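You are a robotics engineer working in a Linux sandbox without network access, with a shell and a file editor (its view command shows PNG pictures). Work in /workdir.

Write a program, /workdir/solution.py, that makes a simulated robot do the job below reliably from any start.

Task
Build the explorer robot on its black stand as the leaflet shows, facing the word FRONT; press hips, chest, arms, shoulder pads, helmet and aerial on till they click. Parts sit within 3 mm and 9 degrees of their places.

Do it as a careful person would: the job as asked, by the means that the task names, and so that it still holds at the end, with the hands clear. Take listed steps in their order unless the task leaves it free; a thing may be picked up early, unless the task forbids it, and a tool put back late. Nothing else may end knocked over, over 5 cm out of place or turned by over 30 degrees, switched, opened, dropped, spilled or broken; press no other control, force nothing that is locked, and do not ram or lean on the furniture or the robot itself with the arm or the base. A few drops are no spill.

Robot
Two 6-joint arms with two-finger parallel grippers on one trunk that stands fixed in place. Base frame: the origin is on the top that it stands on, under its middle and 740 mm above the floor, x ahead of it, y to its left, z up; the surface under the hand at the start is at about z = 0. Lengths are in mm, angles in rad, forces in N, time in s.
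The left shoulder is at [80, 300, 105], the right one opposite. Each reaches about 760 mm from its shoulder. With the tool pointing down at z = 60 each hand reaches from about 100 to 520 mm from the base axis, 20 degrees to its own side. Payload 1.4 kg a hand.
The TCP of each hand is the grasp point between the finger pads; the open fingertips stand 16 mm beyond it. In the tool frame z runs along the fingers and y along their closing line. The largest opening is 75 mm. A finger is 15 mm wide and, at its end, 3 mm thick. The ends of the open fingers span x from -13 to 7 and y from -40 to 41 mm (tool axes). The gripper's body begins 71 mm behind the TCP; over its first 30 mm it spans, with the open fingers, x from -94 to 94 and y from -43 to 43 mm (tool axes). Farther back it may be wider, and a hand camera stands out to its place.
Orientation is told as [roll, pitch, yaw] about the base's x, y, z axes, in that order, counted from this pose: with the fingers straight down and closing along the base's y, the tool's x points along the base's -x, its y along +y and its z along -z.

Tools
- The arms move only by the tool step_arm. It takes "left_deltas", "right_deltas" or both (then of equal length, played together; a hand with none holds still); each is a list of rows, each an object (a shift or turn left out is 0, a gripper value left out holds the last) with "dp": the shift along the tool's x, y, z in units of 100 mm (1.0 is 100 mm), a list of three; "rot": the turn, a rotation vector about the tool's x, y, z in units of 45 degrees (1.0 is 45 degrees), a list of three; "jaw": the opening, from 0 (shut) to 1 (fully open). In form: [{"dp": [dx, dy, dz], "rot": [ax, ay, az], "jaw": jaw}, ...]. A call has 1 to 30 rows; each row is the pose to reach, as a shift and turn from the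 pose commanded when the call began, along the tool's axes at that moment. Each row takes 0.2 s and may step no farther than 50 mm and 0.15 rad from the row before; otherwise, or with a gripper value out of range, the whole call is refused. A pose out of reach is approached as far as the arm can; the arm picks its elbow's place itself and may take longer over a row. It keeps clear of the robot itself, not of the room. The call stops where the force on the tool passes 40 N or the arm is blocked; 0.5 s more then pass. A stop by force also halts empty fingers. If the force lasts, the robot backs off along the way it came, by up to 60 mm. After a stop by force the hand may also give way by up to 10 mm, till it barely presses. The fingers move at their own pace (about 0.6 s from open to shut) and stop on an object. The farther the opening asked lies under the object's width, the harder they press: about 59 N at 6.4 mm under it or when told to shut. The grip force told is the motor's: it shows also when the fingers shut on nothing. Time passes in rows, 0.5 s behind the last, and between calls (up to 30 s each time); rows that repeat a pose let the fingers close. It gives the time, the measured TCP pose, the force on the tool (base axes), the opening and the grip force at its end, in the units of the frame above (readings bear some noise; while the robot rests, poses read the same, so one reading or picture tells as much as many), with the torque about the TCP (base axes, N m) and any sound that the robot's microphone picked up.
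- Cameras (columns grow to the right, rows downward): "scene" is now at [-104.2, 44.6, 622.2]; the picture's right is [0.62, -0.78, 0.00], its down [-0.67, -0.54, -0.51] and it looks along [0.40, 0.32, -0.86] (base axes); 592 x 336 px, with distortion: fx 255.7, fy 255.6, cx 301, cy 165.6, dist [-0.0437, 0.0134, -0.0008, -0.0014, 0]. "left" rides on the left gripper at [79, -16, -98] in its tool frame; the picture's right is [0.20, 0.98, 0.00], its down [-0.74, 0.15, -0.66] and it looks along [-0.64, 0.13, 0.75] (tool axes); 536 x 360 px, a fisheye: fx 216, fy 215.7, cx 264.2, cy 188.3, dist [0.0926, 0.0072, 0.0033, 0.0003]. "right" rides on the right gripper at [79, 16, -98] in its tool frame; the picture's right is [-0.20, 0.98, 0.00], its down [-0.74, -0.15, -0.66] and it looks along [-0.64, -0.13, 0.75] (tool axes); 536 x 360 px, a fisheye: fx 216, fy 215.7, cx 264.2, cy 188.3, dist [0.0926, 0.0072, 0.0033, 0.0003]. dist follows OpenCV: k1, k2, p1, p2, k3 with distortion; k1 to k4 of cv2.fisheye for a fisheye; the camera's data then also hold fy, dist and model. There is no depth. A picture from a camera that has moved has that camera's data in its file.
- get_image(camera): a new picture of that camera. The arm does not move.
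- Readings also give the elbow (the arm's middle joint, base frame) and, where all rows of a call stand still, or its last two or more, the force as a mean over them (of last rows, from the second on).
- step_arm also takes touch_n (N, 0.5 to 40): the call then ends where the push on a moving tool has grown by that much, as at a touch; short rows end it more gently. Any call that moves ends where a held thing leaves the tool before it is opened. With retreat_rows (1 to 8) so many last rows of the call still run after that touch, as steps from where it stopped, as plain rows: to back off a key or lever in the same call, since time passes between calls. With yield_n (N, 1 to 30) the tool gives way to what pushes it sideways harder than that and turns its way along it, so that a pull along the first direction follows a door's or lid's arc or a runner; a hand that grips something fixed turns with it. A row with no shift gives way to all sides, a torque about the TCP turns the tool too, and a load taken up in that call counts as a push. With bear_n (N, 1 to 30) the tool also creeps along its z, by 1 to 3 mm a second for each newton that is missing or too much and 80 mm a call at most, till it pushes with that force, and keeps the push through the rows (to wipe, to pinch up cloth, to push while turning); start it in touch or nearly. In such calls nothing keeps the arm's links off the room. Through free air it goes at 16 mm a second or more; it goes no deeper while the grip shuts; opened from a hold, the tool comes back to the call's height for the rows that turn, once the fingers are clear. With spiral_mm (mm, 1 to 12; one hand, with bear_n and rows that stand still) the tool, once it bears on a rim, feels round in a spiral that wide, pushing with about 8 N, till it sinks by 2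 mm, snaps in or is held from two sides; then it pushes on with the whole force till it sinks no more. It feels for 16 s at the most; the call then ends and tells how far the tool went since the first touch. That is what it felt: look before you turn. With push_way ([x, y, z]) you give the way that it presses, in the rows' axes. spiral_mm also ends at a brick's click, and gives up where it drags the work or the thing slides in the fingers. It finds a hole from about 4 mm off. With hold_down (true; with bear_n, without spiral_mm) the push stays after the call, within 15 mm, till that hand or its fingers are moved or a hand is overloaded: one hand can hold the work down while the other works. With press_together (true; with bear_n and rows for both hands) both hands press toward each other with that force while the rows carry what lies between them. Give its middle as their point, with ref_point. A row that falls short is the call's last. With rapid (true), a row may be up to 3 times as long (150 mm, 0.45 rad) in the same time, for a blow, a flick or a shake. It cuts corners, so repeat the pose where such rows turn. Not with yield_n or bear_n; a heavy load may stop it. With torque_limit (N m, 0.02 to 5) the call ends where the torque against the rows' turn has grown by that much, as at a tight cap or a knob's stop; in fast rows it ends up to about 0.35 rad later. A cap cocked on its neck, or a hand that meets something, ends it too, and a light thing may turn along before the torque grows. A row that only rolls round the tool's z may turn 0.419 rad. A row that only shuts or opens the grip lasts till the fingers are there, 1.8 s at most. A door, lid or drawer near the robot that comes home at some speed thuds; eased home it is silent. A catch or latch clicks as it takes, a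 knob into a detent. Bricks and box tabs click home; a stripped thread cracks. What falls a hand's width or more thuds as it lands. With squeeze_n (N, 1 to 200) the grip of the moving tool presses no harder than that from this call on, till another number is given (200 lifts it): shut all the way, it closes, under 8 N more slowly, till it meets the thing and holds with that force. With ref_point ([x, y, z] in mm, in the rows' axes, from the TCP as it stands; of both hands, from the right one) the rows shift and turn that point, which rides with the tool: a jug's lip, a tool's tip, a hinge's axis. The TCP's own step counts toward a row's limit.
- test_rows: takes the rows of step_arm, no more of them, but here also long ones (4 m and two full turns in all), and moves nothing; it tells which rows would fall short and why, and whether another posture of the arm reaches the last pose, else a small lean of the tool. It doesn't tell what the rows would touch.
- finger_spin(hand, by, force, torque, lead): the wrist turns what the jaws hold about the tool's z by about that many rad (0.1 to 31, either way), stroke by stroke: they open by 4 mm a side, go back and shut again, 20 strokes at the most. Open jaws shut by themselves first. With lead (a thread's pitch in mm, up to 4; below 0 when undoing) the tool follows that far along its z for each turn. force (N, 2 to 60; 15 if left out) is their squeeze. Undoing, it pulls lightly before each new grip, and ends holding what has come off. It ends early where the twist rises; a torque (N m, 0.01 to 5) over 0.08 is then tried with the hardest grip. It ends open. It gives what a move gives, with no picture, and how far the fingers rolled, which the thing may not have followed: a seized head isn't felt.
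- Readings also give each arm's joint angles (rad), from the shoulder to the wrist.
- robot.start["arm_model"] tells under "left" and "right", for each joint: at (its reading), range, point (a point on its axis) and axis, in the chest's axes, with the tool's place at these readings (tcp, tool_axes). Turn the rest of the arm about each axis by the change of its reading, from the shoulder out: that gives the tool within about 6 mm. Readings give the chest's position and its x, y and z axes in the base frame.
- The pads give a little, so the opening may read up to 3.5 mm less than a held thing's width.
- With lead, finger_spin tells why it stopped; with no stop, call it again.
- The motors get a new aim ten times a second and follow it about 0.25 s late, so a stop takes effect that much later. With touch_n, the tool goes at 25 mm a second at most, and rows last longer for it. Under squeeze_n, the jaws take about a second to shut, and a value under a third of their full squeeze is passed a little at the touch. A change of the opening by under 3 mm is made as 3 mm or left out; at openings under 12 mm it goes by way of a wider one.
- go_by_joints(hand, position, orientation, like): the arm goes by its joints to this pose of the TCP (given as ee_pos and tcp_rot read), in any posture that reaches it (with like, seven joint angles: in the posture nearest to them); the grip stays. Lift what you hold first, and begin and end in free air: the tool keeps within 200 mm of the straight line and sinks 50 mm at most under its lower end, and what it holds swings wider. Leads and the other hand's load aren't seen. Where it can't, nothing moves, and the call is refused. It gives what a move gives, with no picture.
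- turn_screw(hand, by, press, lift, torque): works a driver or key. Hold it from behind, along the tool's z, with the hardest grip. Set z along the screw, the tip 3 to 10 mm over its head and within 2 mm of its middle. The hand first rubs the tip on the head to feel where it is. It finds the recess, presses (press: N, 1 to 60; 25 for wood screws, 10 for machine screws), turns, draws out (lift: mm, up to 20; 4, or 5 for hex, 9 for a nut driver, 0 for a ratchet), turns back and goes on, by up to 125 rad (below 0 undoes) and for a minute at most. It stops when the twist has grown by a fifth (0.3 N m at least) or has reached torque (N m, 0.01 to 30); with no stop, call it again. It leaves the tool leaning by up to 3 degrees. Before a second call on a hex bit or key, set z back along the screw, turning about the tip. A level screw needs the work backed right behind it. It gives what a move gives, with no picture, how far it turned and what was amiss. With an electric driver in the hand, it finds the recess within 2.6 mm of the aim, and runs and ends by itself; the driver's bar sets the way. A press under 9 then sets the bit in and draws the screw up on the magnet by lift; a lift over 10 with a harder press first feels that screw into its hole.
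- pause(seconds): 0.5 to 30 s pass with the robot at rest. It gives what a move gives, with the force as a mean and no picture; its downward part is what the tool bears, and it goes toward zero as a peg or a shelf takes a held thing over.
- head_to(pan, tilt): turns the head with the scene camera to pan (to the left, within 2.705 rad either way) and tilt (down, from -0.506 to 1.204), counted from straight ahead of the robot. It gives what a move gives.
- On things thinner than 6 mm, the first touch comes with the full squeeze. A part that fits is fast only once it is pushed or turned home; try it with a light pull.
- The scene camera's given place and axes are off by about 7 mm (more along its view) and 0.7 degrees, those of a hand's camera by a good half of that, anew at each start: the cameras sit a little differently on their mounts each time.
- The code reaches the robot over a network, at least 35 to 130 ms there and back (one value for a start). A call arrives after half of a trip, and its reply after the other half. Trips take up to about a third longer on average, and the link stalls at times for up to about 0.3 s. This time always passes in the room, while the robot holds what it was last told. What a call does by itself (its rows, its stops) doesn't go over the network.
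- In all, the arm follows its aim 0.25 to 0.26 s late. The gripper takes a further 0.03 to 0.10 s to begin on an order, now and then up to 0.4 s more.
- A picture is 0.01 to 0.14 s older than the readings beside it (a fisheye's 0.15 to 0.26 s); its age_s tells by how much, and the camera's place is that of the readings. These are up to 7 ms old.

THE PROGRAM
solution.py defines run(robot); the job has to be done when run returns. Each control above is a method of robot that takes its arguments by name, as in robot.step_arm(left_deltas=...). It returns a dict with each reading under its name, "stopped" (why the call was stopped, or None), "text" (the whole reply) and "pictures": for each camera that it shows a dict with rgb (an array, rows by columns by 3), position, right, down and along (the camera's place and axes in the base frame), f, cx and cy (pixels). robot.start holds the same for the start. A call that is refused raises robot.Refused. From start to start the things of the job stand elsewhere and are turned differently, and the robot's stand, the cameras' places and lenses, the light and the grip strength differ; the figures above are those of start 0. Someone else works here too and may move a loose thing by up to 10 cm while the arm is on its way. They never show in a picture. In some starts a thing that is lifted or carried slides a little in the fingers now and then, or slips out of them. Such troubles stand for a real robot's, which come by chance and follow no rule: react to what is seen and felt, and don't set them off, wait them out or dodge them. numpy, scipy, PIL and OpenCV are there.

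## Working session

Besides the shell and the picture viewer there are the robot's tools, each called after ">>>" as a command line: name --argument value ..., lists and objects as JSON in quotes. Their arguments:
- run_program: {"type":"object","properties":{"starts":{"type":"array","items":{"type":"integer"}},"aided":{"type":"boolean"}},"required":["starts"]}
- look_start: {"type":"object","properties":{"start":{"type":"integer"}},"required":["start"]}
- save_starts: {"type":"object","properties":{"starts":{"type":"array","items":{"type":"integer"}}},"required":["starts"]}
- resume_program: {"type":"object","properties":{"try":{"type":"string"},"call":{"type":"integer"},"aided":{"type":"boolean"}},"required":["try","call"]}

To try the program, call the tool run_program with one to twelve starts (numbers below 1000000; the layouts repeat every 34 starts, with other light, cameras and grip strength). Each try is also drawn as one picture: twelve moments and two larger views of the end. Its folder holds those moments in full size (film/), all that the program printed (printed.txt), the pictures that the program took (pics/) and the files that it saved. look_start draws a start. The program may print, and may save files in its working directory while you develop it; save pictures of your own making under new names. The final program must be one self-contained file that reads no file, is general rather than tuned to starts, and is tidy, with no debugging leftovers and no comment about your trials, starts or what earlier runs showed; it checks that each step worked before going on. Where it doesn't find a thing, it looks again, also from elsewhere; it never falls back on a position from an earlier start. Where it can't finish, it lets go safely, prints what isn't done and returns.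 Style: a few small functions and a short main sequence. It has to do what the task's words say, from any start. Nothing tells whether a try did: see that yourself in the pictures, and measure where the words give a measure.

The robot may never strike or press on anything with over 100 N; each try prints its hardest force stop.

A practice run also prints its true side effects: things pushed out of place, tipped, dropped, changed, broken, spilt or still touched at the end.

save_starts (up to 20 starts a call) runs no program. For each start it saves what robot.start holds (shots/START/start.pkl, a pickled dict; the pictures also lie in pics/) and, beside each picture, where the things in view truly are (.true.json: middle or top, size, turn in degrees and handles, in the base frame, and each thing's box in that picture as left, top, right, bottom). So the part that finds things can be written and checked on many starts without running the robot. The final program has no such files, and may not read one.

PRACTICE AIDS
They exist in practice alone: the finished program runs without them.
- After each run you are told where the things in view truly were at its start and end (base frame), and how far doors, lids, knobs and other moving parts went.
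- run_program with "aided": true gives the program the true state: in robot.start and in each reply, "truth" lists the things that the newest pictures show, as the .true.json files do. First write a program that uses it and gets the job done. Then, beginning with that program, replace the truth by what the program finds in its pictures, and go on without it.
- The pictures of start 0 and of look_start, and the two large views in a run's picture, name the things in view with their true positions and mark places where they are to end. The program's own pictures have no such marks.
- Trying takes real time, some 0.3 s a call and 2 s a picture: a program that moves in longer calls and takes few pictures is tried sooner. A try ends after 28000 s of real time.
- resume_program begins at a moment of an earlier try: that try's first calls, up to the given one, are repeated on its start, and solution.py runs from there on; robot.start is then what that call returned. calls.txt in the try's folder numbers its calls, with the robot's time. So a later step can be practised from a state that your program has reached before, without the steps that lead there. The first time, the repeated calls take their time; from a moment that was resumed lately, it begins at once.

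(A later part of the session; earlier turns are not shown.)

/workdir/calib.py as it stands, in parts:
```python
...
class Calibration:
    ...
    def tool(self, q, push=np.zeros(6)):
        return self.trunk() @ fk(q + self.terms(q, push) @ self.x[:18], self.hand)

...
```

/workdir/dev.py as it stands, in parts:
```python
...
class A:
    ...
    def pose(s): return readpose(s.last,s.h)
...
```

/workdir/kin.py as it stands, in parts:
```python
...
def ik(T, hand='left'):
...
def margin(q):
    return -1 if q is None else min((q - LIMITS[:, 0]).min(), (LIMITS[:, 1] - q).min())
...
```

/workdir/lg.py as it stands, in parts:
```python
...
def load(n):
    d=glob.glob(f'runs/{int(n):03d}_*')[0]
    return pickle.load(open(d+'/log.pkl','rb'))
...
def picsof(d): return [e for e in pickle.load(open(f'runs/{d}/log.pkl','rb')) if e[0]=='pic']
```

```bash
cd /workdir; cat parts.py arm.py plan.py
```

```text
from fit import *

X, Y = np.eye(3)[:2]
SLANT = [unit(X + Y), unit(X - Y)]

class Kind:
    """A sort of part: its shape, and where it can be gripped as (point, closing axis, width, drawback)."""

    def __init__(self, name, solids, grips=(), turns=1):
        self.name, self.shape, self.grips, self.turns = name, Shape(*solids), grips, turns

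def socket(z, width):
    return "hole", block(z, z + .05, width, width)

def bore(z, width, **at):
    return "hole", rod(z, z + .05, width, **at)

def arm_kind(name, s):
    x = s * 18.2
    return Kind(name, [("white", block(63, 75, 17, 16.6, x=s * .5)), ("white", block(18, 75, 18, 18, 1.4, x=x)),
                       ("white", block(0, 18, 20, 45, 3.3, x=x, y=-11.5)), ("grey", block(0, 22, 20, 20, 2.6, x=x, y=-44)),
                       socket(75, 7.9), bore(22, 8.6, x=x, y=-44)],
                [((s * 6, 0, 68), Y, 18, 0), ((x, 0, 62), Y, 18, 1), ((s * 9.6, 0, 69), X, 35, 1), ((x, 0, 40), Y, 18, 4)])

BOOT = Kind("boot", [("purple", block(0, 8.8, 28, 44, 3, y=-4) + ring(16, 24, 26, 2.5, y=1)),
                     ("grey", block(0, 4.8, 22, 9.3, 2, y=-29.4) + ring(8.8, 22, 3.2, 1.5, y=-27.8)), socket(16, 10.3)],
            [((0, 0, 7), X, 28, 0)])
KNEE = [(s * w / 2, y, z) for z, w, out in ((24, 9, -15), (33, 17.5, -20.6), (43.6, 12.4, -15.7)) for y in (out, -11.5) for s in (-1, 1)]
SHIN = Kind("shin", [("white", ring(0, 28, 29, 4) + ring(15.5, 28, 31, 4, y=1) + ring(44, 22.3, 23.4, 3.2)), ("purple", KNEE), socket(44, 10.3)],
            [((0, 0, 14), X, 28, 0)])
THIGH = Kind("thigh", [("grey", ring(0, 22, 22, 4) + ring(18, 26, 26, 4) + ring(36, 22, 22, 4)), socket(36, 10.3)],
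             [((0, 0, 18), X, 26, 0), ((0, 0, 18), Y, 26, 0)], 4)
HIPS = Kind("hips", [("white", block(0, 12, 68, 28, 4) + ring(20, 58.5, 26.4, 4)), ("white", peg(20, 50, 11.6, 2.5)),
                     ("orange", block(2, 16.5, 15.6, 6, y=-14.6))],
            [((0, -1.8, 10), Y, 31.6, 0), ((0, 0, 33), X, 11.6, 1), ((0, 0, 33), Y, 11.6, 1)])
WAIST = Kind("waist", [("black", ring(0, 30, 22, 4) + ring(8, 34, 26, 4) + ring(16, 30, 22, 4)), socket(16, 12.3)],
             [((0, 0, 8), X, 34, 0), ((0, 0, 8), Y, 26, 0)], 2)
CHEST = Kind("chest", [("purple", ring(0, 45.5, 30, 4) + ring(26, 60, 36, 5, y=-1) + ring(46, 56, 30, 5)), ("grey", peg(46, 58, 9.6, 2.4)),
                       ("white", block(20, 35.5, 23.5, 6, y=-18.1)), ("grey", block(6, 12, 24, 28, y=30)), ("grey", peg(12, 24.5, 7.2, 2.5, y=32.3))]
             + [("grey", solid) for s in (-1, 1) for solid in (block(14, 30, 19, 20, x=s * 36.8), peg(30, 53.7, 7.1, 2.4, x=s * 39))],
             [((0, -2, 30), Y, 38, 0), ((0, 0, 53), X, 9.6, 3), ((0, 0, 53), Y, 9.6, 3), ((38, 0, 24), Y, 20, 6), ((-38, 0, 24), Y, 20, 6)])
RIGHT_ARM, LEFT_ARM = arm_kind("right arm", -1), arm_kind("left arm", 1)
PAD = Kind("shoulder pad", [("orange", block(0, 10, 20, 28, 3) + ring(16, 14.3, 18.5, 3))], [((0, 0, 7), X, 20, 0), ((0, 0, 7), Y, 28, 0)], 2)
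BACKPACK = Kind("backpack", [("grey", block(0, 22, 59, 24, 4)), bore(22, 16.8, x=18), bore(22, 16.8, x=-18)],
                [((0, 0, 14), X, 59, 0), ((0, 0, 14), Y, 24, 0)], 2)
TANK = Kind("tank", [("blue", disc(0, 13.5) + rod(1.3, 36.2, 16) + disc(42.2, 9.2)), ("grey", rod(42.2, 46, 5))], [((0, 0, 32), X, 16, 0)], 24)
HELMET = Kind("helmet", [("white", ring(0, 24.3, 24.3, 4.3) + block(8, 23, 32, 30, 4.7) + ring(30, 22.4, 22.4, 4.4)), ("white", peg(30, 38.4, 6.1, 2)),
                         ("blue", block(11.2, 20, 22, 5, y=-14.6))],
              [((0, 0, 15), X, 32, 0), ((0, -1, 15), Y, 32, 0)] + [((0, 0, 15), axis, 37.2, 4) for axis in SLANT])
RODS = [[(s * x, y, z) for x, z in ((8.2, 7.6), (5.6, 10), (23.9, 24.8), (21.3, 27.4)) for y in (-2.1, 2.1)] for s in (-1, 1)]
AERIAL = Kind("aerial", [("orange", block(0, 13.6, 16, 16, 2))] + [("orange", solid) for solid in RODS],
              [((0, 0, 8), Y, 16, 0), ((17, 0, 20), Y, 4.2, 8), ((-17, 0, 20), Y, 4.2, 8)], 2)
FLAG = Kind("flag", [("grey", rod(0, 88, 8)), ("green", [(x, y, z) for y in (-.5, .5) for x, z in ((4, 63), (4, 86), (32, 74.5))])],
            [((0, 0, 48), rz(a) @ X, 8, 0) for a in np.radians(range(0, 180, 15))])
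LANTERN = Kind("lantern", [("black", rod(0, 26.7, 7.8)), ("yellow", rod(26.7, 44, 14)), ("yellow", disc(44, 14) + rod(52.4, 57, 22))],
               [((0, 0, 36), X, 14, 1), ((0, 0, 55), X, 22, 0)], 24)
STAND = Kind("stand", [("black", ring(0, 132, 96, 17, y=-4) + ring(16, 124.4, 88.4, 15, y=-4))] + [("grey", peg(16, 124.2, 9.5, 3, x=x)) for x in (-21, 21)])
RACK = Kind("rack", [("black", block(0, 20, 28, 96, 3)), bore(20, 9.4, y=32), bore(20, 9.4, y=-32)], turns=2)

# The leaflet's steps: the part's kind, the step that carries it (None: the stand), its seat on that,
# how far above the seat it begins to engage, and whether it clicks.
STEPS = [(BOOT, None, (-21, 0, 16), 108, False), (BOOT, None, (21, 0, 16), 108, False),
         (SHIN, None, (-21, 0, 32), 92, False), (SHIN, None, (21, 0, 32), 92, False),
         (THIGH, None, (-21, 0, 76), 48, False), (THIGH, None, (21, 0, 76), 48, False),
         (HIPS, None, (0, 0, 112), 12, True), (WAIST, 6, (0, 0, 20), 30, False), (CHEST, 6, (0, 0, 36), 14, True),
         (RIGHT_ARM, 8, (-39, 0, -33), 23.7, True), (LEFT_ARM, 8, (39, 0, -33), 23.7, True),
         (PAD, 8, (-39, 0, 42), 11.7, True), (PAD, 8, (39, 0, 42), 11.7, True),
         (BACKPACK, 8, (0, 32.3, 12), 12.5, False), (TANK, 13, (-18, 0, 8), 14, False), (TANK, 13, (18, 0, 8), 14, False),
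         (HELMET, 8, (0, 0, 46), 12, True), (AERIAL, 16, (0, 0, 30), 8.4, True),
         (FLAG, 9, (-18.2, -44, 6), 16, False), (LANTERN, 10, (18.2, -44, 6), 16, False)]
from parts import *

STIFFNESS = np.array([90, 90, 90, 10, 10, 10]) * 1e3
SAG = np.array([0, .0026, .0007, .0013, .0005, 0])
OPEN = 75.0
MAT_TOP = .3

def friction(q):
    """How far each joint trails its command."""
    reach = np.hypot(*((fk(q) @ [-40, 0, -110, 1])[:2] - [60, 300])) - 20
    return np.array([.003, max(reach * 5.2e-5 - .002, .005), .0118, .013, .01, .0095])

def lifted(T, height):
    return pose(p=(0, 0, height)) @ T

def between(A, B, step=8.0):
    """Poses on the straight way from A (left out) to B."""
    d = difference(B, A)
    n = int(max(np.linalg.norm(d[:3]) / step, np.linalg.norm(d[3:]) * 150 / step)) + 1
    return [shifted(A, d * k / n) for k in range(1, n + 1)]

class Arm:
    """The left arm: moves in joint space with its friction allowed for, and knows from the mat where it truly is."""

    def __init__(self, robot):
        self.robot, self.mat, self.fix = robot, None, np.eye(4)
        self.read(robot.start)
        self.cal = Calibration("left", inv(readpose(robot.start)) @ Picture(robot.start["pictures"]["left"]).told)
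        self.opening, self.side, self.heard = OPEN, np.zeros(6), ""
        self.take_over()

    def read(self, reply):
        self.reply, self.q, self.width = reply, ik(readpose(reply)), reply["left_width"]
        if self.q is None:
            self.q = readq(reply)

    def take_over(self):
        """Makes the present pose the commanded one, so that later rows count from a known pose."""
        self.aim = self.q.copy()
        T = fk(self.aim)
        self.read(self.robot.go_by_joints(hand="left", position=T[:3, 3].tolist(),
                                          orientation=Rot.from_matrix(T[:3, :3] @ DOWN).as_euler("xyz").tolist()))

    def send(self, aims, opening=None):
        """Commands joint angles, one row each. False if the robot cut the move short."""
        rows = [self.aim]
        for aim in aims:
            aim, last = np.clip(aim, LIMITS[:, 0] + .003, LIMITS[:, 1] - .003), rows[-1]
            for n in range(1, 99):
                poses = [fk(last + (aim - last) * k / n) for k in range(n + 1)]
                steps = np.array([difference(a, b) for a, b in zip(poses, poses[1:])])
                if np.linalg.norm(steps[:, :3], axis=1).max() < 48 and np.linalg.norm(steps[:, 3:], axis=1).max() < .145:
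                    break
            rows += [last + (aim - last) * k / n for k in range(1, n + 1)]
        self.opening = self.opening if opening is None else float(np.clip(opening, 0, OPEN))
        for first in range(1, len(rows), 30):
            part = rows[first:first + 30]
            deltas = [inv(fk(self.aim)) @ fk(q) for q in part]
            self.read(self.robot.step_arm(left_deltas=[
                {"dp": (D[:3, 3] / 100).tolist(), "rot": (rotvec(D) * 4 / np.pi).tolist(), "jaw": self.opening / OPEN} for D in deltas]))
            self.aim = part[-1]
            self.heard += self.reply["text"]
            if self.reply["stopped"] or "reach" in self.reply["text"]:
                print("move cut short:", self.reply["stopped"], [l for l in self.reply["text"].split("\n") if "reach" in l])
                self.take_over()
                return False
        return True

    def follow(self, path, opening=None, rest=1):
        """Runs through joint angles, each command ahead of its joint by the friction."""
        aims, last = [], self.q
        for q in path:
            self.side = np.clip(self.side + (q - last) / .002, -1, 1)
            aims.append(q + self.side * friction(q) - SAG); last = q
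        return self.send(aims + aims[-1:] * rest, opening)

    def tool(self, q=None):
        return self.fix @ self.cal.tool(self.q if q is None else q, self.side * .01)

    def joints(self, T):
        return self.cal.joints(inv(self.fix) @ T, self.side * .01)

    def slide(self, T, step=8.0, **how):
        """Moves the tool straight to T."""
        path = [self.joints(U) for U in between(self.tool(), T, step)]
        return all(margin(q) > 0 for q in path) and self.follow(path, **how)

    def settle(self, T, point, way, tolerance=.45):
        """Brings a point of the tool to where the pose T puts it, except along the shoulder's arc.

        Every joint arrives in the direction given by way, and is then left inside its friction, so that it stays."""
        self.side = way.astype(float)
        goal = self.joints(T)
        band = friction(goal)
        lead = way * np.array([.005, .008, .008, .01, .01, .01])
        target, busy = goal - SAG + way * band, np.ones(6, bool)
        for _ in range(6):
            hold = self.q + .4 * way * band
            self.send([np.where(busy, aim, hold) for aim in [target - 2 * way * band - lead] * 2 + [target - lead * k for k in (1.2, .5, 0, 0)]])
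            d = self.correction(T, point)
            busy[:] = False
            busy[:3] = np.abs(d) * self.levers(point) > [tolerance, 3, tolerance]
            if not busy.any():
                break
            target[:3] = np.where(busy[:3], self.q[:3] + d + .5 * (self.aim - self.q + way * band - SAG)[:3] * 1, 0)
        return np.abs(d) * self.levers(point)

    def point_jacobian(self, point):
        T, points, axes = chain(self.q)
        return np.cross(axes, apply(T, point) - points).T

    def correction(self, T, point):
        """Turns of the three big joints that would bring the point to its place."""
        return np.linalg.solve(self.point_jacobian(point)[:, :3], apply(T, point) - apply(self.tool(), point))

    def levers(self, point):
        """Millimetres that the point moves per radian of each big joint, for the elbow across the shoulder's arc."""
        a, b, c = self.point_jacobian(point).T[:3]
        return np.array([np.linalg.norm(a), np.linalg.norm(b), np.linalg.norm(np.cross(c, unit(b)))])

    def grip(self, opening):
        self.send([self.aim] * 2, opening)

    def look(self, data=None):
        """A picture whose pose is taken from the mat's grid where that shows, which also improves the calibration."""
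        pic = Picture(data or self.robot.get_image(camera="left")["pictures"]["left"])
        push = self.side * .01
        if self.mat is None:
            self.mat = find_mat(pic, self.cal.camera(self.q, self.cal.terms(self.q, push))[0])
        pic.info = locate(pic, self.cal, self.q, push, self.mat)
        pic.tool = pic.pose @ inv(self.cal.mount())
        self.fix = pic.tool @ inv(self.cal.tool(self.q, push))
        pic.width, pic.blockers = self.width, [(gripper(round(self.width) + 1), pic.tool)]
        return pic

    def fit_fingers(self, pics):
        """Finds where the camera truly sits on the hand from the fingers in its pictures."""
        views = []
        for pic in pics:
            view = copy.copy(pic); view.pose, view.blockers, view.paints = self.cal.mount0, (), None
            view.own = Shape(*finger_solids(max(pic.width, .1), 4)); views.append(view)
        T = np.eye(4)
        for span in (12, 4):
            T = search(views[0].own, T, views, np.eye(6)[:3], [span] * 3)
        T, share, _ = refine(views[0].own, T, views, np.diag([.01] * 3 + [3e5] * 3))
        self.cal.pin_mount(inv(T) @ self.cal.mount0)
        return share
from arm import *

class Thing:
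    def __init__(self, kind, T):
        self.kind, self.shape, self.pose = kind, kind.shape, T

BODY = Shape(("any", rod(0, 150, 110, x=60, y=300)), ("any", rod(0, 600, 110, x=-10, y=0)))

def distance(a, A, b, B, far):
    """The gap between two shapes, told up to far."""
    if np.linalg.norm(apply(A, a.middle) - apply(B, b.middle)) > a.radius + b.radius + far:
        return far
    for one, T, two, U in ((a, A, b, B), (b, B, a, A)):
        dots = apply(inv(U) @ T, one.dots)
        dots = dots[((dots > two.low - far) & (dots < two.high + far)).all(1)]
        if len(dots):
            far = min(far, two.gap(np.eye(4), dots).min())
    return far

def clearance(arm, q, width, obstacles, held=None, far=8.0, floor=0.0):
    """How near the arm at these joint angles, and what it holds (shape, pose in the tool), come to the table and the obstacles."""
    T = arm.tool(q)
    joints = apply(arm.cal.trunk(), chain(q)[1])
    links = np.vstack([np.linspace(joints[2], joints[3], 8), joints[4]])
    bodies = [(gripper(round(width)), T), (WRIST, T)] + ([(held[0], T @ held[1])] if held else [])
    gap = min(far, *[apply(U, shape.points)[:, 2].min() + floor for shape, U in bodies])
    for other, V in obstacles:
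        if other is not BODY and np.linalg.norm(links - apply(V, other.middle), axis=1).min() < other.radius + 40 + far:
            gap = min(gap, other.gap(V, links).min() - 40)
        for shape, U in bodies:
            gap = min(gap, distance(shape, U, other, V, max(gap, 0)))
        if gap < 0:
            break
    return gap

def raised(q, height):
    """Joint angles with the tool brought up to a height, leaning as it must."""
    goal = np.r_[fk(q)[:2, 3], height]
    for _ in range(12 if height > fk(q)[2, 3] else 0):
        J, e = jac(q), goal - fk(q)[:3, 3]
        free = np.diag(np.clip(np.minimum(q - LIMITS[:, 0], LIMITS[:, 1] - q) * 4 - .3, .01, 1))
        A = np.vstack([J[:3], J[3:] * 40]) @ free
        d = free @ np.linalg.solve(A.T @ A + 300 * np.eye(6), A.T @ np.r_[e * min(1, 40 / np.linalg.norm(e)), 0, 0, 0])
        q = np.clip(q + d, LIMITS[:, 0] + .05, LIMITS[:, 1] - .05)
    return q

def route(arm, goal, width, obstacles, held=None):
    """Corners of a free way in joint space from where the arm is to goal, or None."""
    ends = [(arm.tool(q), clearance(arm, q, width, obstacles, held, 20)) for q in (arm.q, goal)]

    def free(a, b):
        n = int(np.abs(b - a) @ [500, 500, 400, 250, 200, 120] / 25) + 1
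        for k in np.random.default_rng(0).permutation(n) + .5:
            q = a + (b - a) * k / n
            need = min([20] + [gap - 3 + .15 * np.linalg.norm(difference(arm.tool(q), T) * [1, 1, 1, 100, 100, 100]) for T, gap in ends])
            if clearance(arm, q, width, obstacles, held, need + .1) < need:
                return False
        return True

    rng = np.random.default_rng(1)
    for attempt in range(60):
        height = (0, 90, 130, 180, 240, 300, 360)[attempt] if attempt < 7 else rng.uniform(100, 380)
        way = [arm.q, raised(arm.q, height), raised(goal, height), goal]
        if attempt >= 7:
            via = (way[1] + way[2]) / 2 + rng.normal(0, .25, 6)
            way = [arm.q] + way[1:2] * rng.integers(2) + [np.clip(via, LIMITS[:, 0] + .1, LIMITS[:, 1] - .1)] + way[2:3] * rng.integers(2) + [goal]
        if all(free(a, b) for a, b in zip(way, way[1:])):
            for k in (len(way) - 2, 1):
                if 0 < k < len(way) - 1 and free(way[k - 1], way[k + 1]):
                    del way[k]
            return way[1:]

class Grasp:
    """The tool's pose in a part's frame."""

    def __init__(self, G, width, drawback, point):
        self.G, self.width, self.drawback, self.point = G, width, drawback, point

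@lru_cache(None)
def grasps(kind):
    found = []
    for point, axis, width, drawback in kind.grips:
        for y in (axis, -axis):
            for lean in np.radians(range(0, 360, 5)):
                z = Rot.from_rotvec(y * lean).apply([0, 0, -1])
                for depth in (2, 7, 11):
                    G = pose(np.array([np.cross(y, z), y, z]).T, point - z * depth)
                    found.append(Grasp(G, width, drawback + (depth - 2) ** 2 / 20, point))
    return found

def variants(kind, T):
    """Poses in which the part looks the same."""
    return [T @ pose(rz(2 * np.pi * k / kind.turns)) for k in range(kind.turns)]

def comfort(arm, T):
    """Joint angles for a tool pose and how awkward it is; None where it is not to be had."""
    if T[2, 2] > -.2 or T[2, 0] > .8:
        return None
    q = arm.joints(T)
    if margin(q) < .08 or q[2] < .4:
        return None
    lean = np.degrees(np.arctan2(-T[2, 0], -T[2, 2]))
    return q, ((lean - 30) / 20) ** 2 + 3 * max(0, 1 - margin(q) / .3) + 3 * max(0, 1 - (q[2] - .4) / .4)

def way_out(arm, T, width, obstacles, need, length=40):
    """A pose to which the open hand can draw back straight from T, or None."""
    back = -T[:3, 2]
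    for way in (back, unit(back + [0, 0, 1]), np.array([0, 0, 1.]), unit(back * [1, 1, .2])):
        end = pose(p=way * length) @ T
        path = [arm.joints(U) for U in between(T, end, 14)]
        if all(margin(q) > .04 and q[2] > .33 and clearance(arm, q, width, obstacles, far=need + .1) > need for q in path):
            return end
```

```bash
cd /workdir; cat dev.py look.py mont.py lg.py t5.py; cat mfit.py | head -70; python -c "
import json
t=json.load(open('runs/007_start0/truth.json'))
print(type(t))
for k in (t if isinstance(t,list) else t.items()): print(k)
"
```

```text
import time, pickle, sys
sys.path.insert(0,'/workdir')
from kin import *
np.set_printoptions(precision=3,suppress=True,linewidth=200)
class A:
    def __init__(s,robot,hand='left',sync=True):
        s.r=robot; s.h=hand; s.last=robot.start; s.log=[]; s.jaw=None
        s.cmd=readpose(s.last,hand)
        if sync: s.sync()
    def sync(s,T=None):
        T=s.pose() if T is None else T
        s.last=s.r.go_by_joints(hand=s.h,position=list(T[:3,3]),orientation=list(Rot.from_matrix(T[:3,:3]@DOWN).as_euler('xyz')))
        s.cmd=T.copy()
    def pose(s): return readpose(s.last,s.h)
    def q(s): return readq(s.last,s.h)
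    def rows(s,Ts,jaw=None):
        out=[]
        for T in Ts:
            D=inv(s.cmd)@T
            r={'dp':[float(v) for v in D[:3,3]/100],'rot':[float(v) for v in rotvec(D)/(np.pi/4)]}
            if jaw is not None: r['jaw']=jaw
            out.append(r)
        return out
    def play(s,Ts,jaw=None,**kw):
        out=[]; prev=s.cmd
        for T in Ts:
            D=inv(prev)@T; w=rotvec(D); n=int(max(1,np.ceil(np.linalg.norm(D[:3,3])/49),np.ceil(np.linalg.norm(w)/.147)))
            out+=[prev@pose(Rot.from_rotvec(w*k/n).as_matrix(),D[:3,3]*k/n) for k in range(1,n+1)]; prev=T
        Ts=out
        for i in range(0,len(Ts),30):
            part=Ts[i:i+30]
            s.last=s.r.step_arm(**{s.h+'_deltas':s.rows(part,jaw)},**kw)
            s.cmd=part[-1].copy()
            s.log.append(('move',s.cmd.copy(),{k:v for k,v in s.last.items() if k not in('pictures',)}))
            if s.last['stopped'] or 'reach' in s.last['text']: print('!!',s.last['stopped'],[l for l in s.last['text'].split('\n') if 'reach' in l])
        return s.last
    def line(s,T,step=40,ang=0.13):
        D=inv(s.cmd)@T; w=rotvec(D)
        n=int(max(1,np.ceil(np.linalg.norm(D[:3,3])/step),np.ceil(np.linalg.norm(w)/ang)))
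        return [s.cmd@pose(Rot.from_rotvec(w*k/n).as_matrix(),D[:3,3]*k/n) for k in range(1,n+1)]
    def go(s,T,jaw=None,step=40,**kw): return s.play(s.line(T,step),jaw,**kw)
    def goq(s,q,jaw=None,**kw):
        q0=ik(s.cmd,s.h); n=1
        while True:
            Ts=[fk(q0+(q-q0)*k/n,s.h) for k in range(n+1)]
            if all(np.linalg.norm(a[:3,3]-b[:3,3])<45 and np.linalg.norm(rotvec(inv(a)@b))<0.14 for a,b in zip(Ts,Ts[1:])): break
            n+=1
        return s.play(Ts[1:],jaw,**kw)
    def shot(s,cam=None,tag=''):
        cam=cam or s.h
        r=s.r.get_image(camera=cam)
        s.log.append(('pic',tag,cam,r['pictures'][cam],s.cmd.copy(),{k:v for k,v in s.last.items() if k!='pictures'},r.get('truth')))
        return r
    def save(s,name='log.pkl'): pickle.dump(s.log,open(name,'wb'))
from lg import *
from calib import *
import json
def virt(p,c,half,N=260):
    o=p.pose[:3,3]; z=c-o; d=np.linalg.norm(z); z/=d; x=np.cross(z,[0,0,1]); x/=np.linalg.norm(x); y=np.cross(z,x)
    g=(np.arange(N)+.5)/N*2*half-half
    P=c+g[None,:,None]*x+g[:,None,None]*y
    uv=p.project(P).astype(np.float32)
    im=cv2.remap(p.rgb,uv,None,cv2.INTER_CUBIC)
    def pr(Q):
        v=Q-o; w=v*(d/(v@z))[...,None]
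        return (np.stack([w@x,w@y],-1)+half)/(2*half)*N-.5
    return np.clip(im,0,255).astype(np.uint8)[:,:,::-1].copy(),pr
OFF={'012_start0':np.array([-12.1,-5.4,0]),'012_start2':np.array([-4.5,-2.3,0])}
def dataset(d):
    out,cal,mat=pickle.load(open(f'posed_{d}.pkl','rb')); n=int(d.split('start')[1])
    tr=json.load(open(f'runs/007_start{n}/truth.json'))
    from shapes import gripper
    for o in out: o[1].pose[2,3]+=.3; o[1].blockers=[(gripper(77),o[1].pose@inv(cal.mount()))]
    off=np.r_[cal.x[18:20],0]+OFF.get(d,0)
    return out,tr,off,cal
def views(name,ds=('012_start0','012_start2')):
    V=[]
    for d in ds:
        out,tr,off,cal=dataset(d)
        for t in tr:
            if name in t['name']:
                ps=[o[1] for o in out if o[2] and o[0]==t['name']+str(t['centre'])]
                if ps: V.append((t,np.array(t['centre'])+off,ps))
    return V
if __name__=='__main__':
    import sys
    ims=[]
    for a in sys.argv[1:]:
        name,n=a.split(':'); L=[(t,c,p) for t,c,ps in views(name) for p in ps]
        for i in np.unique(np.linspace(0,len(L)-1,int(n)).round().astype(int)):
            t,c,p=L[i]; im,pr=virt(p,c,np.linalg.norm(t['size'])/2*1.15)
            l=(p.pose[:3,3]-c)@rz(np.radians(t['yaw']))
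            cv2.putText(im,'az%d el%d'%(np.degrees(np.arctan2(l[0],-l[1])),np.degrees(np.arctan2(l[2],np.hypot(*l[:2])))),(2,12),0,.4,(0,255,255)); ims.append(im)
    mont(ims,6)
import cv2, numpy as np, glob, sys
def mont(ims,cols,out='v/a.png'):
    h=max(i.shape[0] for i in ims); w=max(i.shape[1] for i in ims)
    ims=[np.pad(i,((0,h-i.shape[0]),(0,w-i.shape[1]),(0,0))) for i in ims]
    while len(ims)%cols: ims.append(ims[0]*0)
    cv2.imwrite(out,np.vstack([np.hstack(ims[i:i+cols]) for i in range(0,len(ims),cols)]))
def up(im,k): return cv2.resize(im,None,fx=k,fy=k,interpolation=cv2.INTER_CUBIC)
import pickle, glob, numpy as np, cv2
from kin import *
from mont import *
np.set_printoptions(precision=3,suppress=True,linewidth=200)
def load(n):
    d=glob.glob(f'runs/{int(n):03d}_*')[0]
    return pickle.load(open(d+'/log.pkl','rb'))
def pics(n): return [e for e in load(n) if e[0]=='pic']
def picsof(d): return [e for e in pickle.load(open(f'runs/{d}/log.pkl','rb')) if e[0]=='pic']
from lg import *
from calib import *
import json,time
def process(d,verbose=False):
    P=picsof(d); n=int(d.split('start')[1])
    mount=np.mean([inv(readpose(e[5]))@Picture(e[3]).told for e in P],0); u,_,vt=np.linalg.svd(mount[:3,:3]); mount[:3,:3]=u@vt
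    cal=Calibration('left',mount); mat=pose(rz(np.radians(-135)),[429,250,0]); out=[]
    p=Picture(P[0][3]); T=gridpose(p,inv(mat)@p.told)[0]; off=T[:2,3]-(inv(mat)@p.told)[:2,3]; mat=mat@pose(p=[*-off,0])
    for rep in range(2):
      if rep: cal.seen=cal.seen[-79:]
      out=[]; E=[]
      for i,e in enumerate(P):
        p=Picture(e[3]); q=ik(readpose(e[5])); t=time.time()
        r=locate(p,cal,q,ik(e[4])-q,mat)
        if verbose and (rep or i<12): print(i,e[1][:12],None if r is None else [np.round(v,1) if np.ndim(v)==0 and not isinstance(v,str) else v for v in r[:-1]],None if r is None else (r[-1]*[1,1,1,1000,1000,1000]).round(1),round(time.time()-t,2))
        if r is not None and r[0]!='far': E.append(r[-1])
        out.append((e[1],p,r is not None and r[0]!='far',e[6]))
    print(cal.x[:6],cal.x[6:12],cal.x[12:18],cal.x[18:24],cal.x[24:],'\n',np.std(E,0)*[1,1,1,1000,1000,1000],sum(o[2] for o in out),len(out))
    return out,cal,mat
if __name__=='__main__':
    for d in ('012_start0','012_start2','006_start1'):
        out,cal,mat=process(d)
        pickle.dump((out,cal,mat),open(f'posed_{d}.pkl','wb'))
from look import *
import look
from fit import *
from mods import M
import os,sys
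NAMES=dict(larm='arm',rarm='arm',rack='lantern')
def draw(shape,T,p,half=None,N=260,others=()):
    im,pr=virt(p,apply(T,shape.middle),half or shape.radius*1.1,N)
    l=Outline(shape,T,p,others,1.5)
    for u in pr(l.points): cv2.circle(im,(int(u[0]*8),int(u[1]*8)),5,(0,255,255),-1,cv2.LINE_AA,3)
    return im
def allviews(name):
    V=[]
    for d in ('012_start0','012_start2'):
        out,tr,off,cal=dataset(d); seen=0
        for t in tr:
            if NAMES.get(name,name) in t['name']:
                if name=='larm' and t['centre'][0]>300 or name=='rarm' and t['centre'][0]<300: continue
                c=np.array(t['centre'])+off; ps=[]
                for o in out:
                    p=o[1]; dist=np.linalg.norm(p.pose[:3,3]-c)
                    if o[2] and p.shows(p.project(c),10) and (o[0]==t['name']+str(t['centre']) or dist<LIM.get(name,0) or name=='rack' and 'flag' in o[0]): ps.append(p)
                if ps: V.append([t,c,ps])
    return V
LIM=dict(stand=260,helmet=280,chest=200,aerial=330,rack=170)
def fitmodel(name,iters=6,show=6,fixed=(),wide=True):
    f,par=M[name]; par=dict(par); fn=f'm_{name}.pkl'; V=allviews(name); Ts=None
    if os.path.exists(fn):
        old,Ts=pickle.load(open(fn,'rb'))
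        if len(Ts)!=len(V): Ts=None
    p0=dict(par); sh=Shape(*f(**par))
    if Ts is None:
        Ts=[]
        for t,c,ps in V:
            R=rz(np.radians(t['yaw'])); T=pose(R,c-R@sh.middle); T[2,3]=t['foot_top_z'][0]
            if name=='rack': T=pose(R,[*(c+R@[0,34,0])[:2],0])
            for sp in (6,3): T=search(sh,T,ps,LEVEL,(sp,sp,.01),steps=10)
            Ts.append(T)
    keys=[k for k in par if k not in fixed]; n=len(keys); info=STANDING if name not in('flag','lantern') else np.diag([1e-2,1e-2,1,30,30,3.])
    for it in range(iters):
        sh=Shape(*f(**par)); D=[(np.vstack([p for _,p in f(**{**par,k:par[k]+.01})])-sh.points)*100 for k in keys]
        N=n+6*len(V); H=np.zeros((N,N)); g=np.zeros(N); H[:n,:n]=np.eye(n)*.3; g[:n]=[.3*(p0[k]-par[k]) for k in keys]
        reach=max(1.5,5-it*.6) if wide else 1.5; sw=0; sn=0
        for j,(t,c,ps) in enumerate(V):
            s=slice(n+6*j,n+6*j+6); H[s,s]+=info
            for p in ps:
                l=Outline(sh,Ts[j],p); 
                if len(l.uv)<5: continue
                e,w=l.misses(reach); a,b,u=l.source; J=np.zeros((len(e),N))
                for i,d in enumerate(D): J[:,i]=(((d[a]+(d[b]-d[a])*u[:,None])@Ts[j][:3,:3].T)*l.slope).sum(1)
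                J[:,s]=l.motion(Ts[j][:3,3]); W=w/(1+(e/(reach/2))**2)**2; sw+=W.sum(); sn+=l.weight.sum()
                K=l.normal; A=np.linalg.inv(K.T*W@K+np.eye(2)*8); JW=J.T*W   # small shift of each picture is free
                H+=JW@J-JW@K@A@K.T@JW.T; g+=JW@e-JW@K@A@(K.T*W@e)
        d=np.linalg.solve(H,g)
        for i,k in enumerate(keys): par[k]+=d[i]
        Ts=[moved(T,d[n+6*j:n+6*j+6],T[:3,3]) for j,T in enumerate(Ts)]
    sh=Shape(*f(**par)); sd=np.sqrt(np.diag(np.linalg.inv(H)))[:n] if iters else np.zeros(n)
    print(name,'size',(sh.high-sh.low).round(1),'q %.2f'%(sw/sn) if iters else '',','.join(f'{k}={par[k]:.1f}'+('?' if s>.5 else '') for k,s in zip(keys,sd)))
    print('   off',[((apply(T,sh.middle)-v[1])[:2].round(1).tolist(),round(np.degrees(np.arctan2(T[1,0],T[0,0]))-v[0]['yaw'],1)) for T,v in zip(Ts,V)])
    pickle.dump((par,Ts),open(fn,'wb'))
    L=[(T,p) for T,v in zip(Ts,V) for p in v[2]]
    return [draw(sh,*L[i]) for i in np.unique(np.linspace(0,len(L)-1,show).round().astype(int))]
if __name__=='__main__':
    ims=[]
    for a in sys.argv[1:]:
        a=a.split(':'); ims+=fitmodel(a[0],int(a[2]) if len(a)>2 else 12,int(a[1]) if len(a)>1 else 6)
    mont(ims,6)
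<class 'list'>
{'name': 'purple boot', 'centre': [432.0, 398.0, 8.0], 'size': [28.0, 52.0, 16.0], 'yaw': -150.0, 'tilt': 0, 'foot_top_z': [0.0, 16.0]}
{'name': 'white shin', 'centre': [371.0, 360.0, 22.0], 'size': [28.0, 37.0, 44.0], 'yaw': -132.0, 'tilt': 0, 'foot_top_z': [0.0, 44.0]}
{'name': 'grey thigh', 'centre': [486.0, 357.0, 18.0], 'size': [26.0, 26.0, 36.0], 'yaw': 178.0, 'tilt': 0, 'foot_top_z': [0.0, 36.0]}
{'name': 'purple boot', 'centre': [256.0, 282.0, 8.0], 'size': [28.0, 52.0, 16.0], 'yaw': -158.0, 'tilt': 0, 'foot_top_z': [0.0, 16.0]}
{'name': 'white shin', 'centre': [322.0, 179.0, 22.0], 'size': [28.0, 37.0, 44.0], 'yaw': -136.0, 'tilt': 0, 'foot_top_z': [0.0, 44.0]}
{'name': 'grey thigh', 'centre': [411.0, 103.0, 18.0], 'size': [26.0, 26.0, 36.0], 'yaw': -113.0, 'tilt': 0, 'foot_top_z': [0.0, 36.0]}
{'name': 'black waist', 'centre': [532.0, 445.0, 8.0], 'size': [34.0, 26.0, 16.0], 'yaw': -150.0, 'tilt': 0, 'foot_top_z': [0.0, 16.0]}
{'name': 'blue air tank', 'centre': [335.0, 97.0, 23.0], 'size': [16.0, 16.0, 46.0], 'yaw': -137.0, 'tilt': 0, 'foot_top_z': [0.0, 46.0]}
{'name': 'blue air tank', 'centre': [266.0, 46.0, 23.0], 'size': [16.0, 16.0, 46.0], 'yaw': -163.0, 'tilt': 0, 'foot_top_z': [0.0, 46.0]}
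{'name': 'grey backpack', 'centre': [200.0, 112.0, 11.0], 'size': [59.0, 24.0, 22.0], 'yaw': -136.0, 'tilt': 0, 'foot_top_z': [0.0, 22.0]}
{'name': 'flag', 'centre': [236.0, -78.0, 47.0], 'size': [36.0, 8.0, 88.0], 'yaw': -135.0, 'tilt': 3, 'foot_top_z': [2.0, 92.0]}
{'name': 'yellow lantern', 'centre': [202.0, -21.0, 33.0], 'size': [22.0, 22.0, 57.0], 'yaw': -135.0, 'tilt': 0, 'foot_top_z': [4.0, 61.0]}
{'name': 'white hip block', 'centre': [426.0, 515.0, 25.0], 'size': [68.0, 32.0, 50.0], 'yaw': -114.0, 'tilt': 0, 'foot_top_z': [0.0, 50.0]}
{'name': 'purple chest', 'centre': [637.0, 381.0, 29.0], 'size': [93.0, 65.0, 58.0], 'yaw': -147.0, 'tilt': 0, 'foot_top_z': [0.0, 58.0]}
{'name': 'white arm', 'centre': [512.0, 569.0, 38.0], 'size': [37.0, 65.0, 75.0], 'yaw': -129.0, 'tilt': 0, 'foot_top_z': [0.0, 75.0]}
{'name': 'white arm', 'centre': [96.0, 132.0, 38.0], 'size': [37.0, 65.0, 75.0], 'yaw': -163.0, 'tilt': 0, 'foot_top_z': [0.0, 75.0]}
{'name': 'orange shoulder pad', 'centre': [234.0, 172.0, 8.0], 'size': [20.0, 28.0, 16.0], 'yaw': -117.0, 'tilt': 0, 'foot_top_z': [0.0, 16.0]}
{'name': 'white helmet', 'centre': [766.0, 509.0, 19.0], 'size': [32.0, 32.0, 38.0], 'yaw': -155.0, 'tilt': 0, 'foot_top_z': [0.0, 38.0]}
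{'name': 'orange aerial', 'centre': [771.0, 325.0, 14.0], 'size': [48.0, 16.0, 28.0], 'yaw': -140.0, 'tilt': 0, 'foot_top_z': [0.0, 28.0]}
{'name': 'figure stand', 'centre': [429.0, 250.0, 62.0], 'size': [132.0, 96.0, 124.0], 'yaw': -135.0, 'tilt': 0, 'foot_top_z': [0.0, 124.0]}
{'name': 'leaflet', 'centre': [611.0, 107.0, 133.0], 'size': [420.0, 193.0, 265.0], 'yaw': -137.0, 'tilt': 0, 'foot_top_z': [0.0, 265.0]}
{'name': 'orange shoulder pad', 'centre': [173.0, 228.0, 8.0], 'size': [20.0, 28.0, 16.0], 'yaw': -147.0, 'tilt': 0, 'foot_top_z': [0.0, 16.0]}
```

View /workdir/start0/pics/000_scene.png

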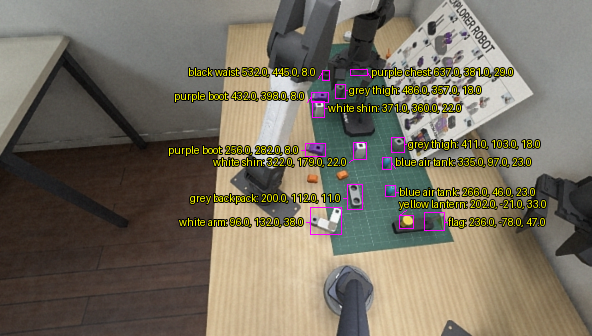

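```bash
cd /workdir; python - <<'E'
from lg import *
from calib import *
P=picsof('012_start0')
for e in P[:10]:
    T=e[4]; print(e[1], T[:3,3].round(), ik(T))
print(P[0][5].keys())
# highest feasible poses
for r in (120,160,200,250,300,350):
  for p in (-20,-10,0,10,20,30):
    zs=[z for z in range(40,400,5) if margin(ik(pose(tool(0,p),[60+r,300,z])))>.06]
    print(r,p,(min(zs),max(zs)) if zs else None,end=' | ')
  print()
E
ls runs/012_start0 runs/012_start0/film | head -40; head -5 runs/012_start0/calls.txt
```

```text
purple boot[432.0, 398.0, 8.0] [488. 379.  86.] [-0.151  0.672  1.061  1.345  1.408 -1.197]
purple boot[432.0, 398.0, 8.0] [484. 443.  44.] [-0.496  0.278  2.084 -0.021  0.969 -0.501]
purple boot[432.0, 398.0, 8.0] [414. 410.  59.] [-0.316 -0.101  2.408 -0.038  1.526 -0.038]
purple boot[432.0, 398.0, 8.0] [426. 428.  43.] [-0.139  0.222  2.015  0.463  2.243  0.922]
purple boot[432.0, 398.0, 8.0] [454. 439.  62.] [-0.166  0.479  1.524  0.998  2.257  1.35 ]
purple boot[432.0, 398.0, 8.0] [462. 422.  79.] [-0.304  0.146  1.967  0.331  1.541 -0.035]
white shin[371.0, 360.0, 22.0] [438. 346.  76.] [-0.314  0.338  1.666  1.022  0.881 -1.391]
white shin[371.0, 360.0, 22.0] [433. 394.  55.] [-0.453  0.035  2.317 -0.001  0.952 -0.522]
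white shin[371.0, 360.0, 22.0] [372. 429.  55.] [-0.297 -0.214  2.512 -0.001  1.821  0.216]
white shin[371.0, 360.0, 22.0] [316. 403.  52.] [-0.064  0.002  2.19   0.901  2.355  1.504]
dict_keys(['stopped', 'text', 't', 'left_ee_pos', 'left_tcp_rot', 'left_wrist_force', 'left_mean force', 'left_ft_torque', 'left_width', 'left_gripper_force', 'left_joint angles', 'left_elbow', 'right_ee_pos', 'right_tcp_rot', 'right_wrist_force', 'right_mean force', 'right_ft_torque', 'right_width', 'right_gripper_force', 'right_joint angles', 'right_elbow', 'chest position', 'chest axes', 'head pan, tilt', 'truth'])
120 -20 (40, 105) | 120 -10 (40, 120) | 120 0 (40, 140) | 120 10 (40, 165) | 120 20 (40, 190) | 120 30 (40, 220) | 
160 -20 (40, 105) | 160 -10 (40, 130) | 160 0 (40, 155) | 160 10 (40, 185) | 160 20 (40, 215) | 160 30 (40, 255) | 
200 -20 (40, 100) | 200 -10 (40, 130) | 200 0 (40, 160) | 200 10 (40, 195) | 200 20 (40, 230) | 200 30 (40, 275) | 
250 -20 (40, 80) | 250 -10 (40, 125) | 250 0 (40, 160) | 250 10 (40, 200) | 250 20 (40, 245) | 250 30 (40, 290) | 
300 -20 (40, 55) | 300 -10 (40, 105) | 300 0 (40, 150) | 300 10 (40, 200) | 300 20 (40, 245) | 300 30 (40, 295) | 
350 -20 None | 350 -10 (40, 75) | 350 0 (40, 130) | 350 10 (40, 185) | 350 20 (40, 235) | 350 30 (40, 290) | 
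runs/012_start0:
calls.txt
film
film.png
log.pkl
pics
printed.txt
solution.py

runs/012_start0/film:
00_0s.png
01_24s.png
02_59s.png
03_82s.png
04_109s.png
05_152s.png
06_190s.png
07_262s.png
08_327s.png
09_405s.png
10_555s.png
11_584s.png
1 0.8 s go_by_joints
2 1.9 s step_arm
3 4.6 s step_arm
4 6.2 s step_arm
5 7.5 s pause
```

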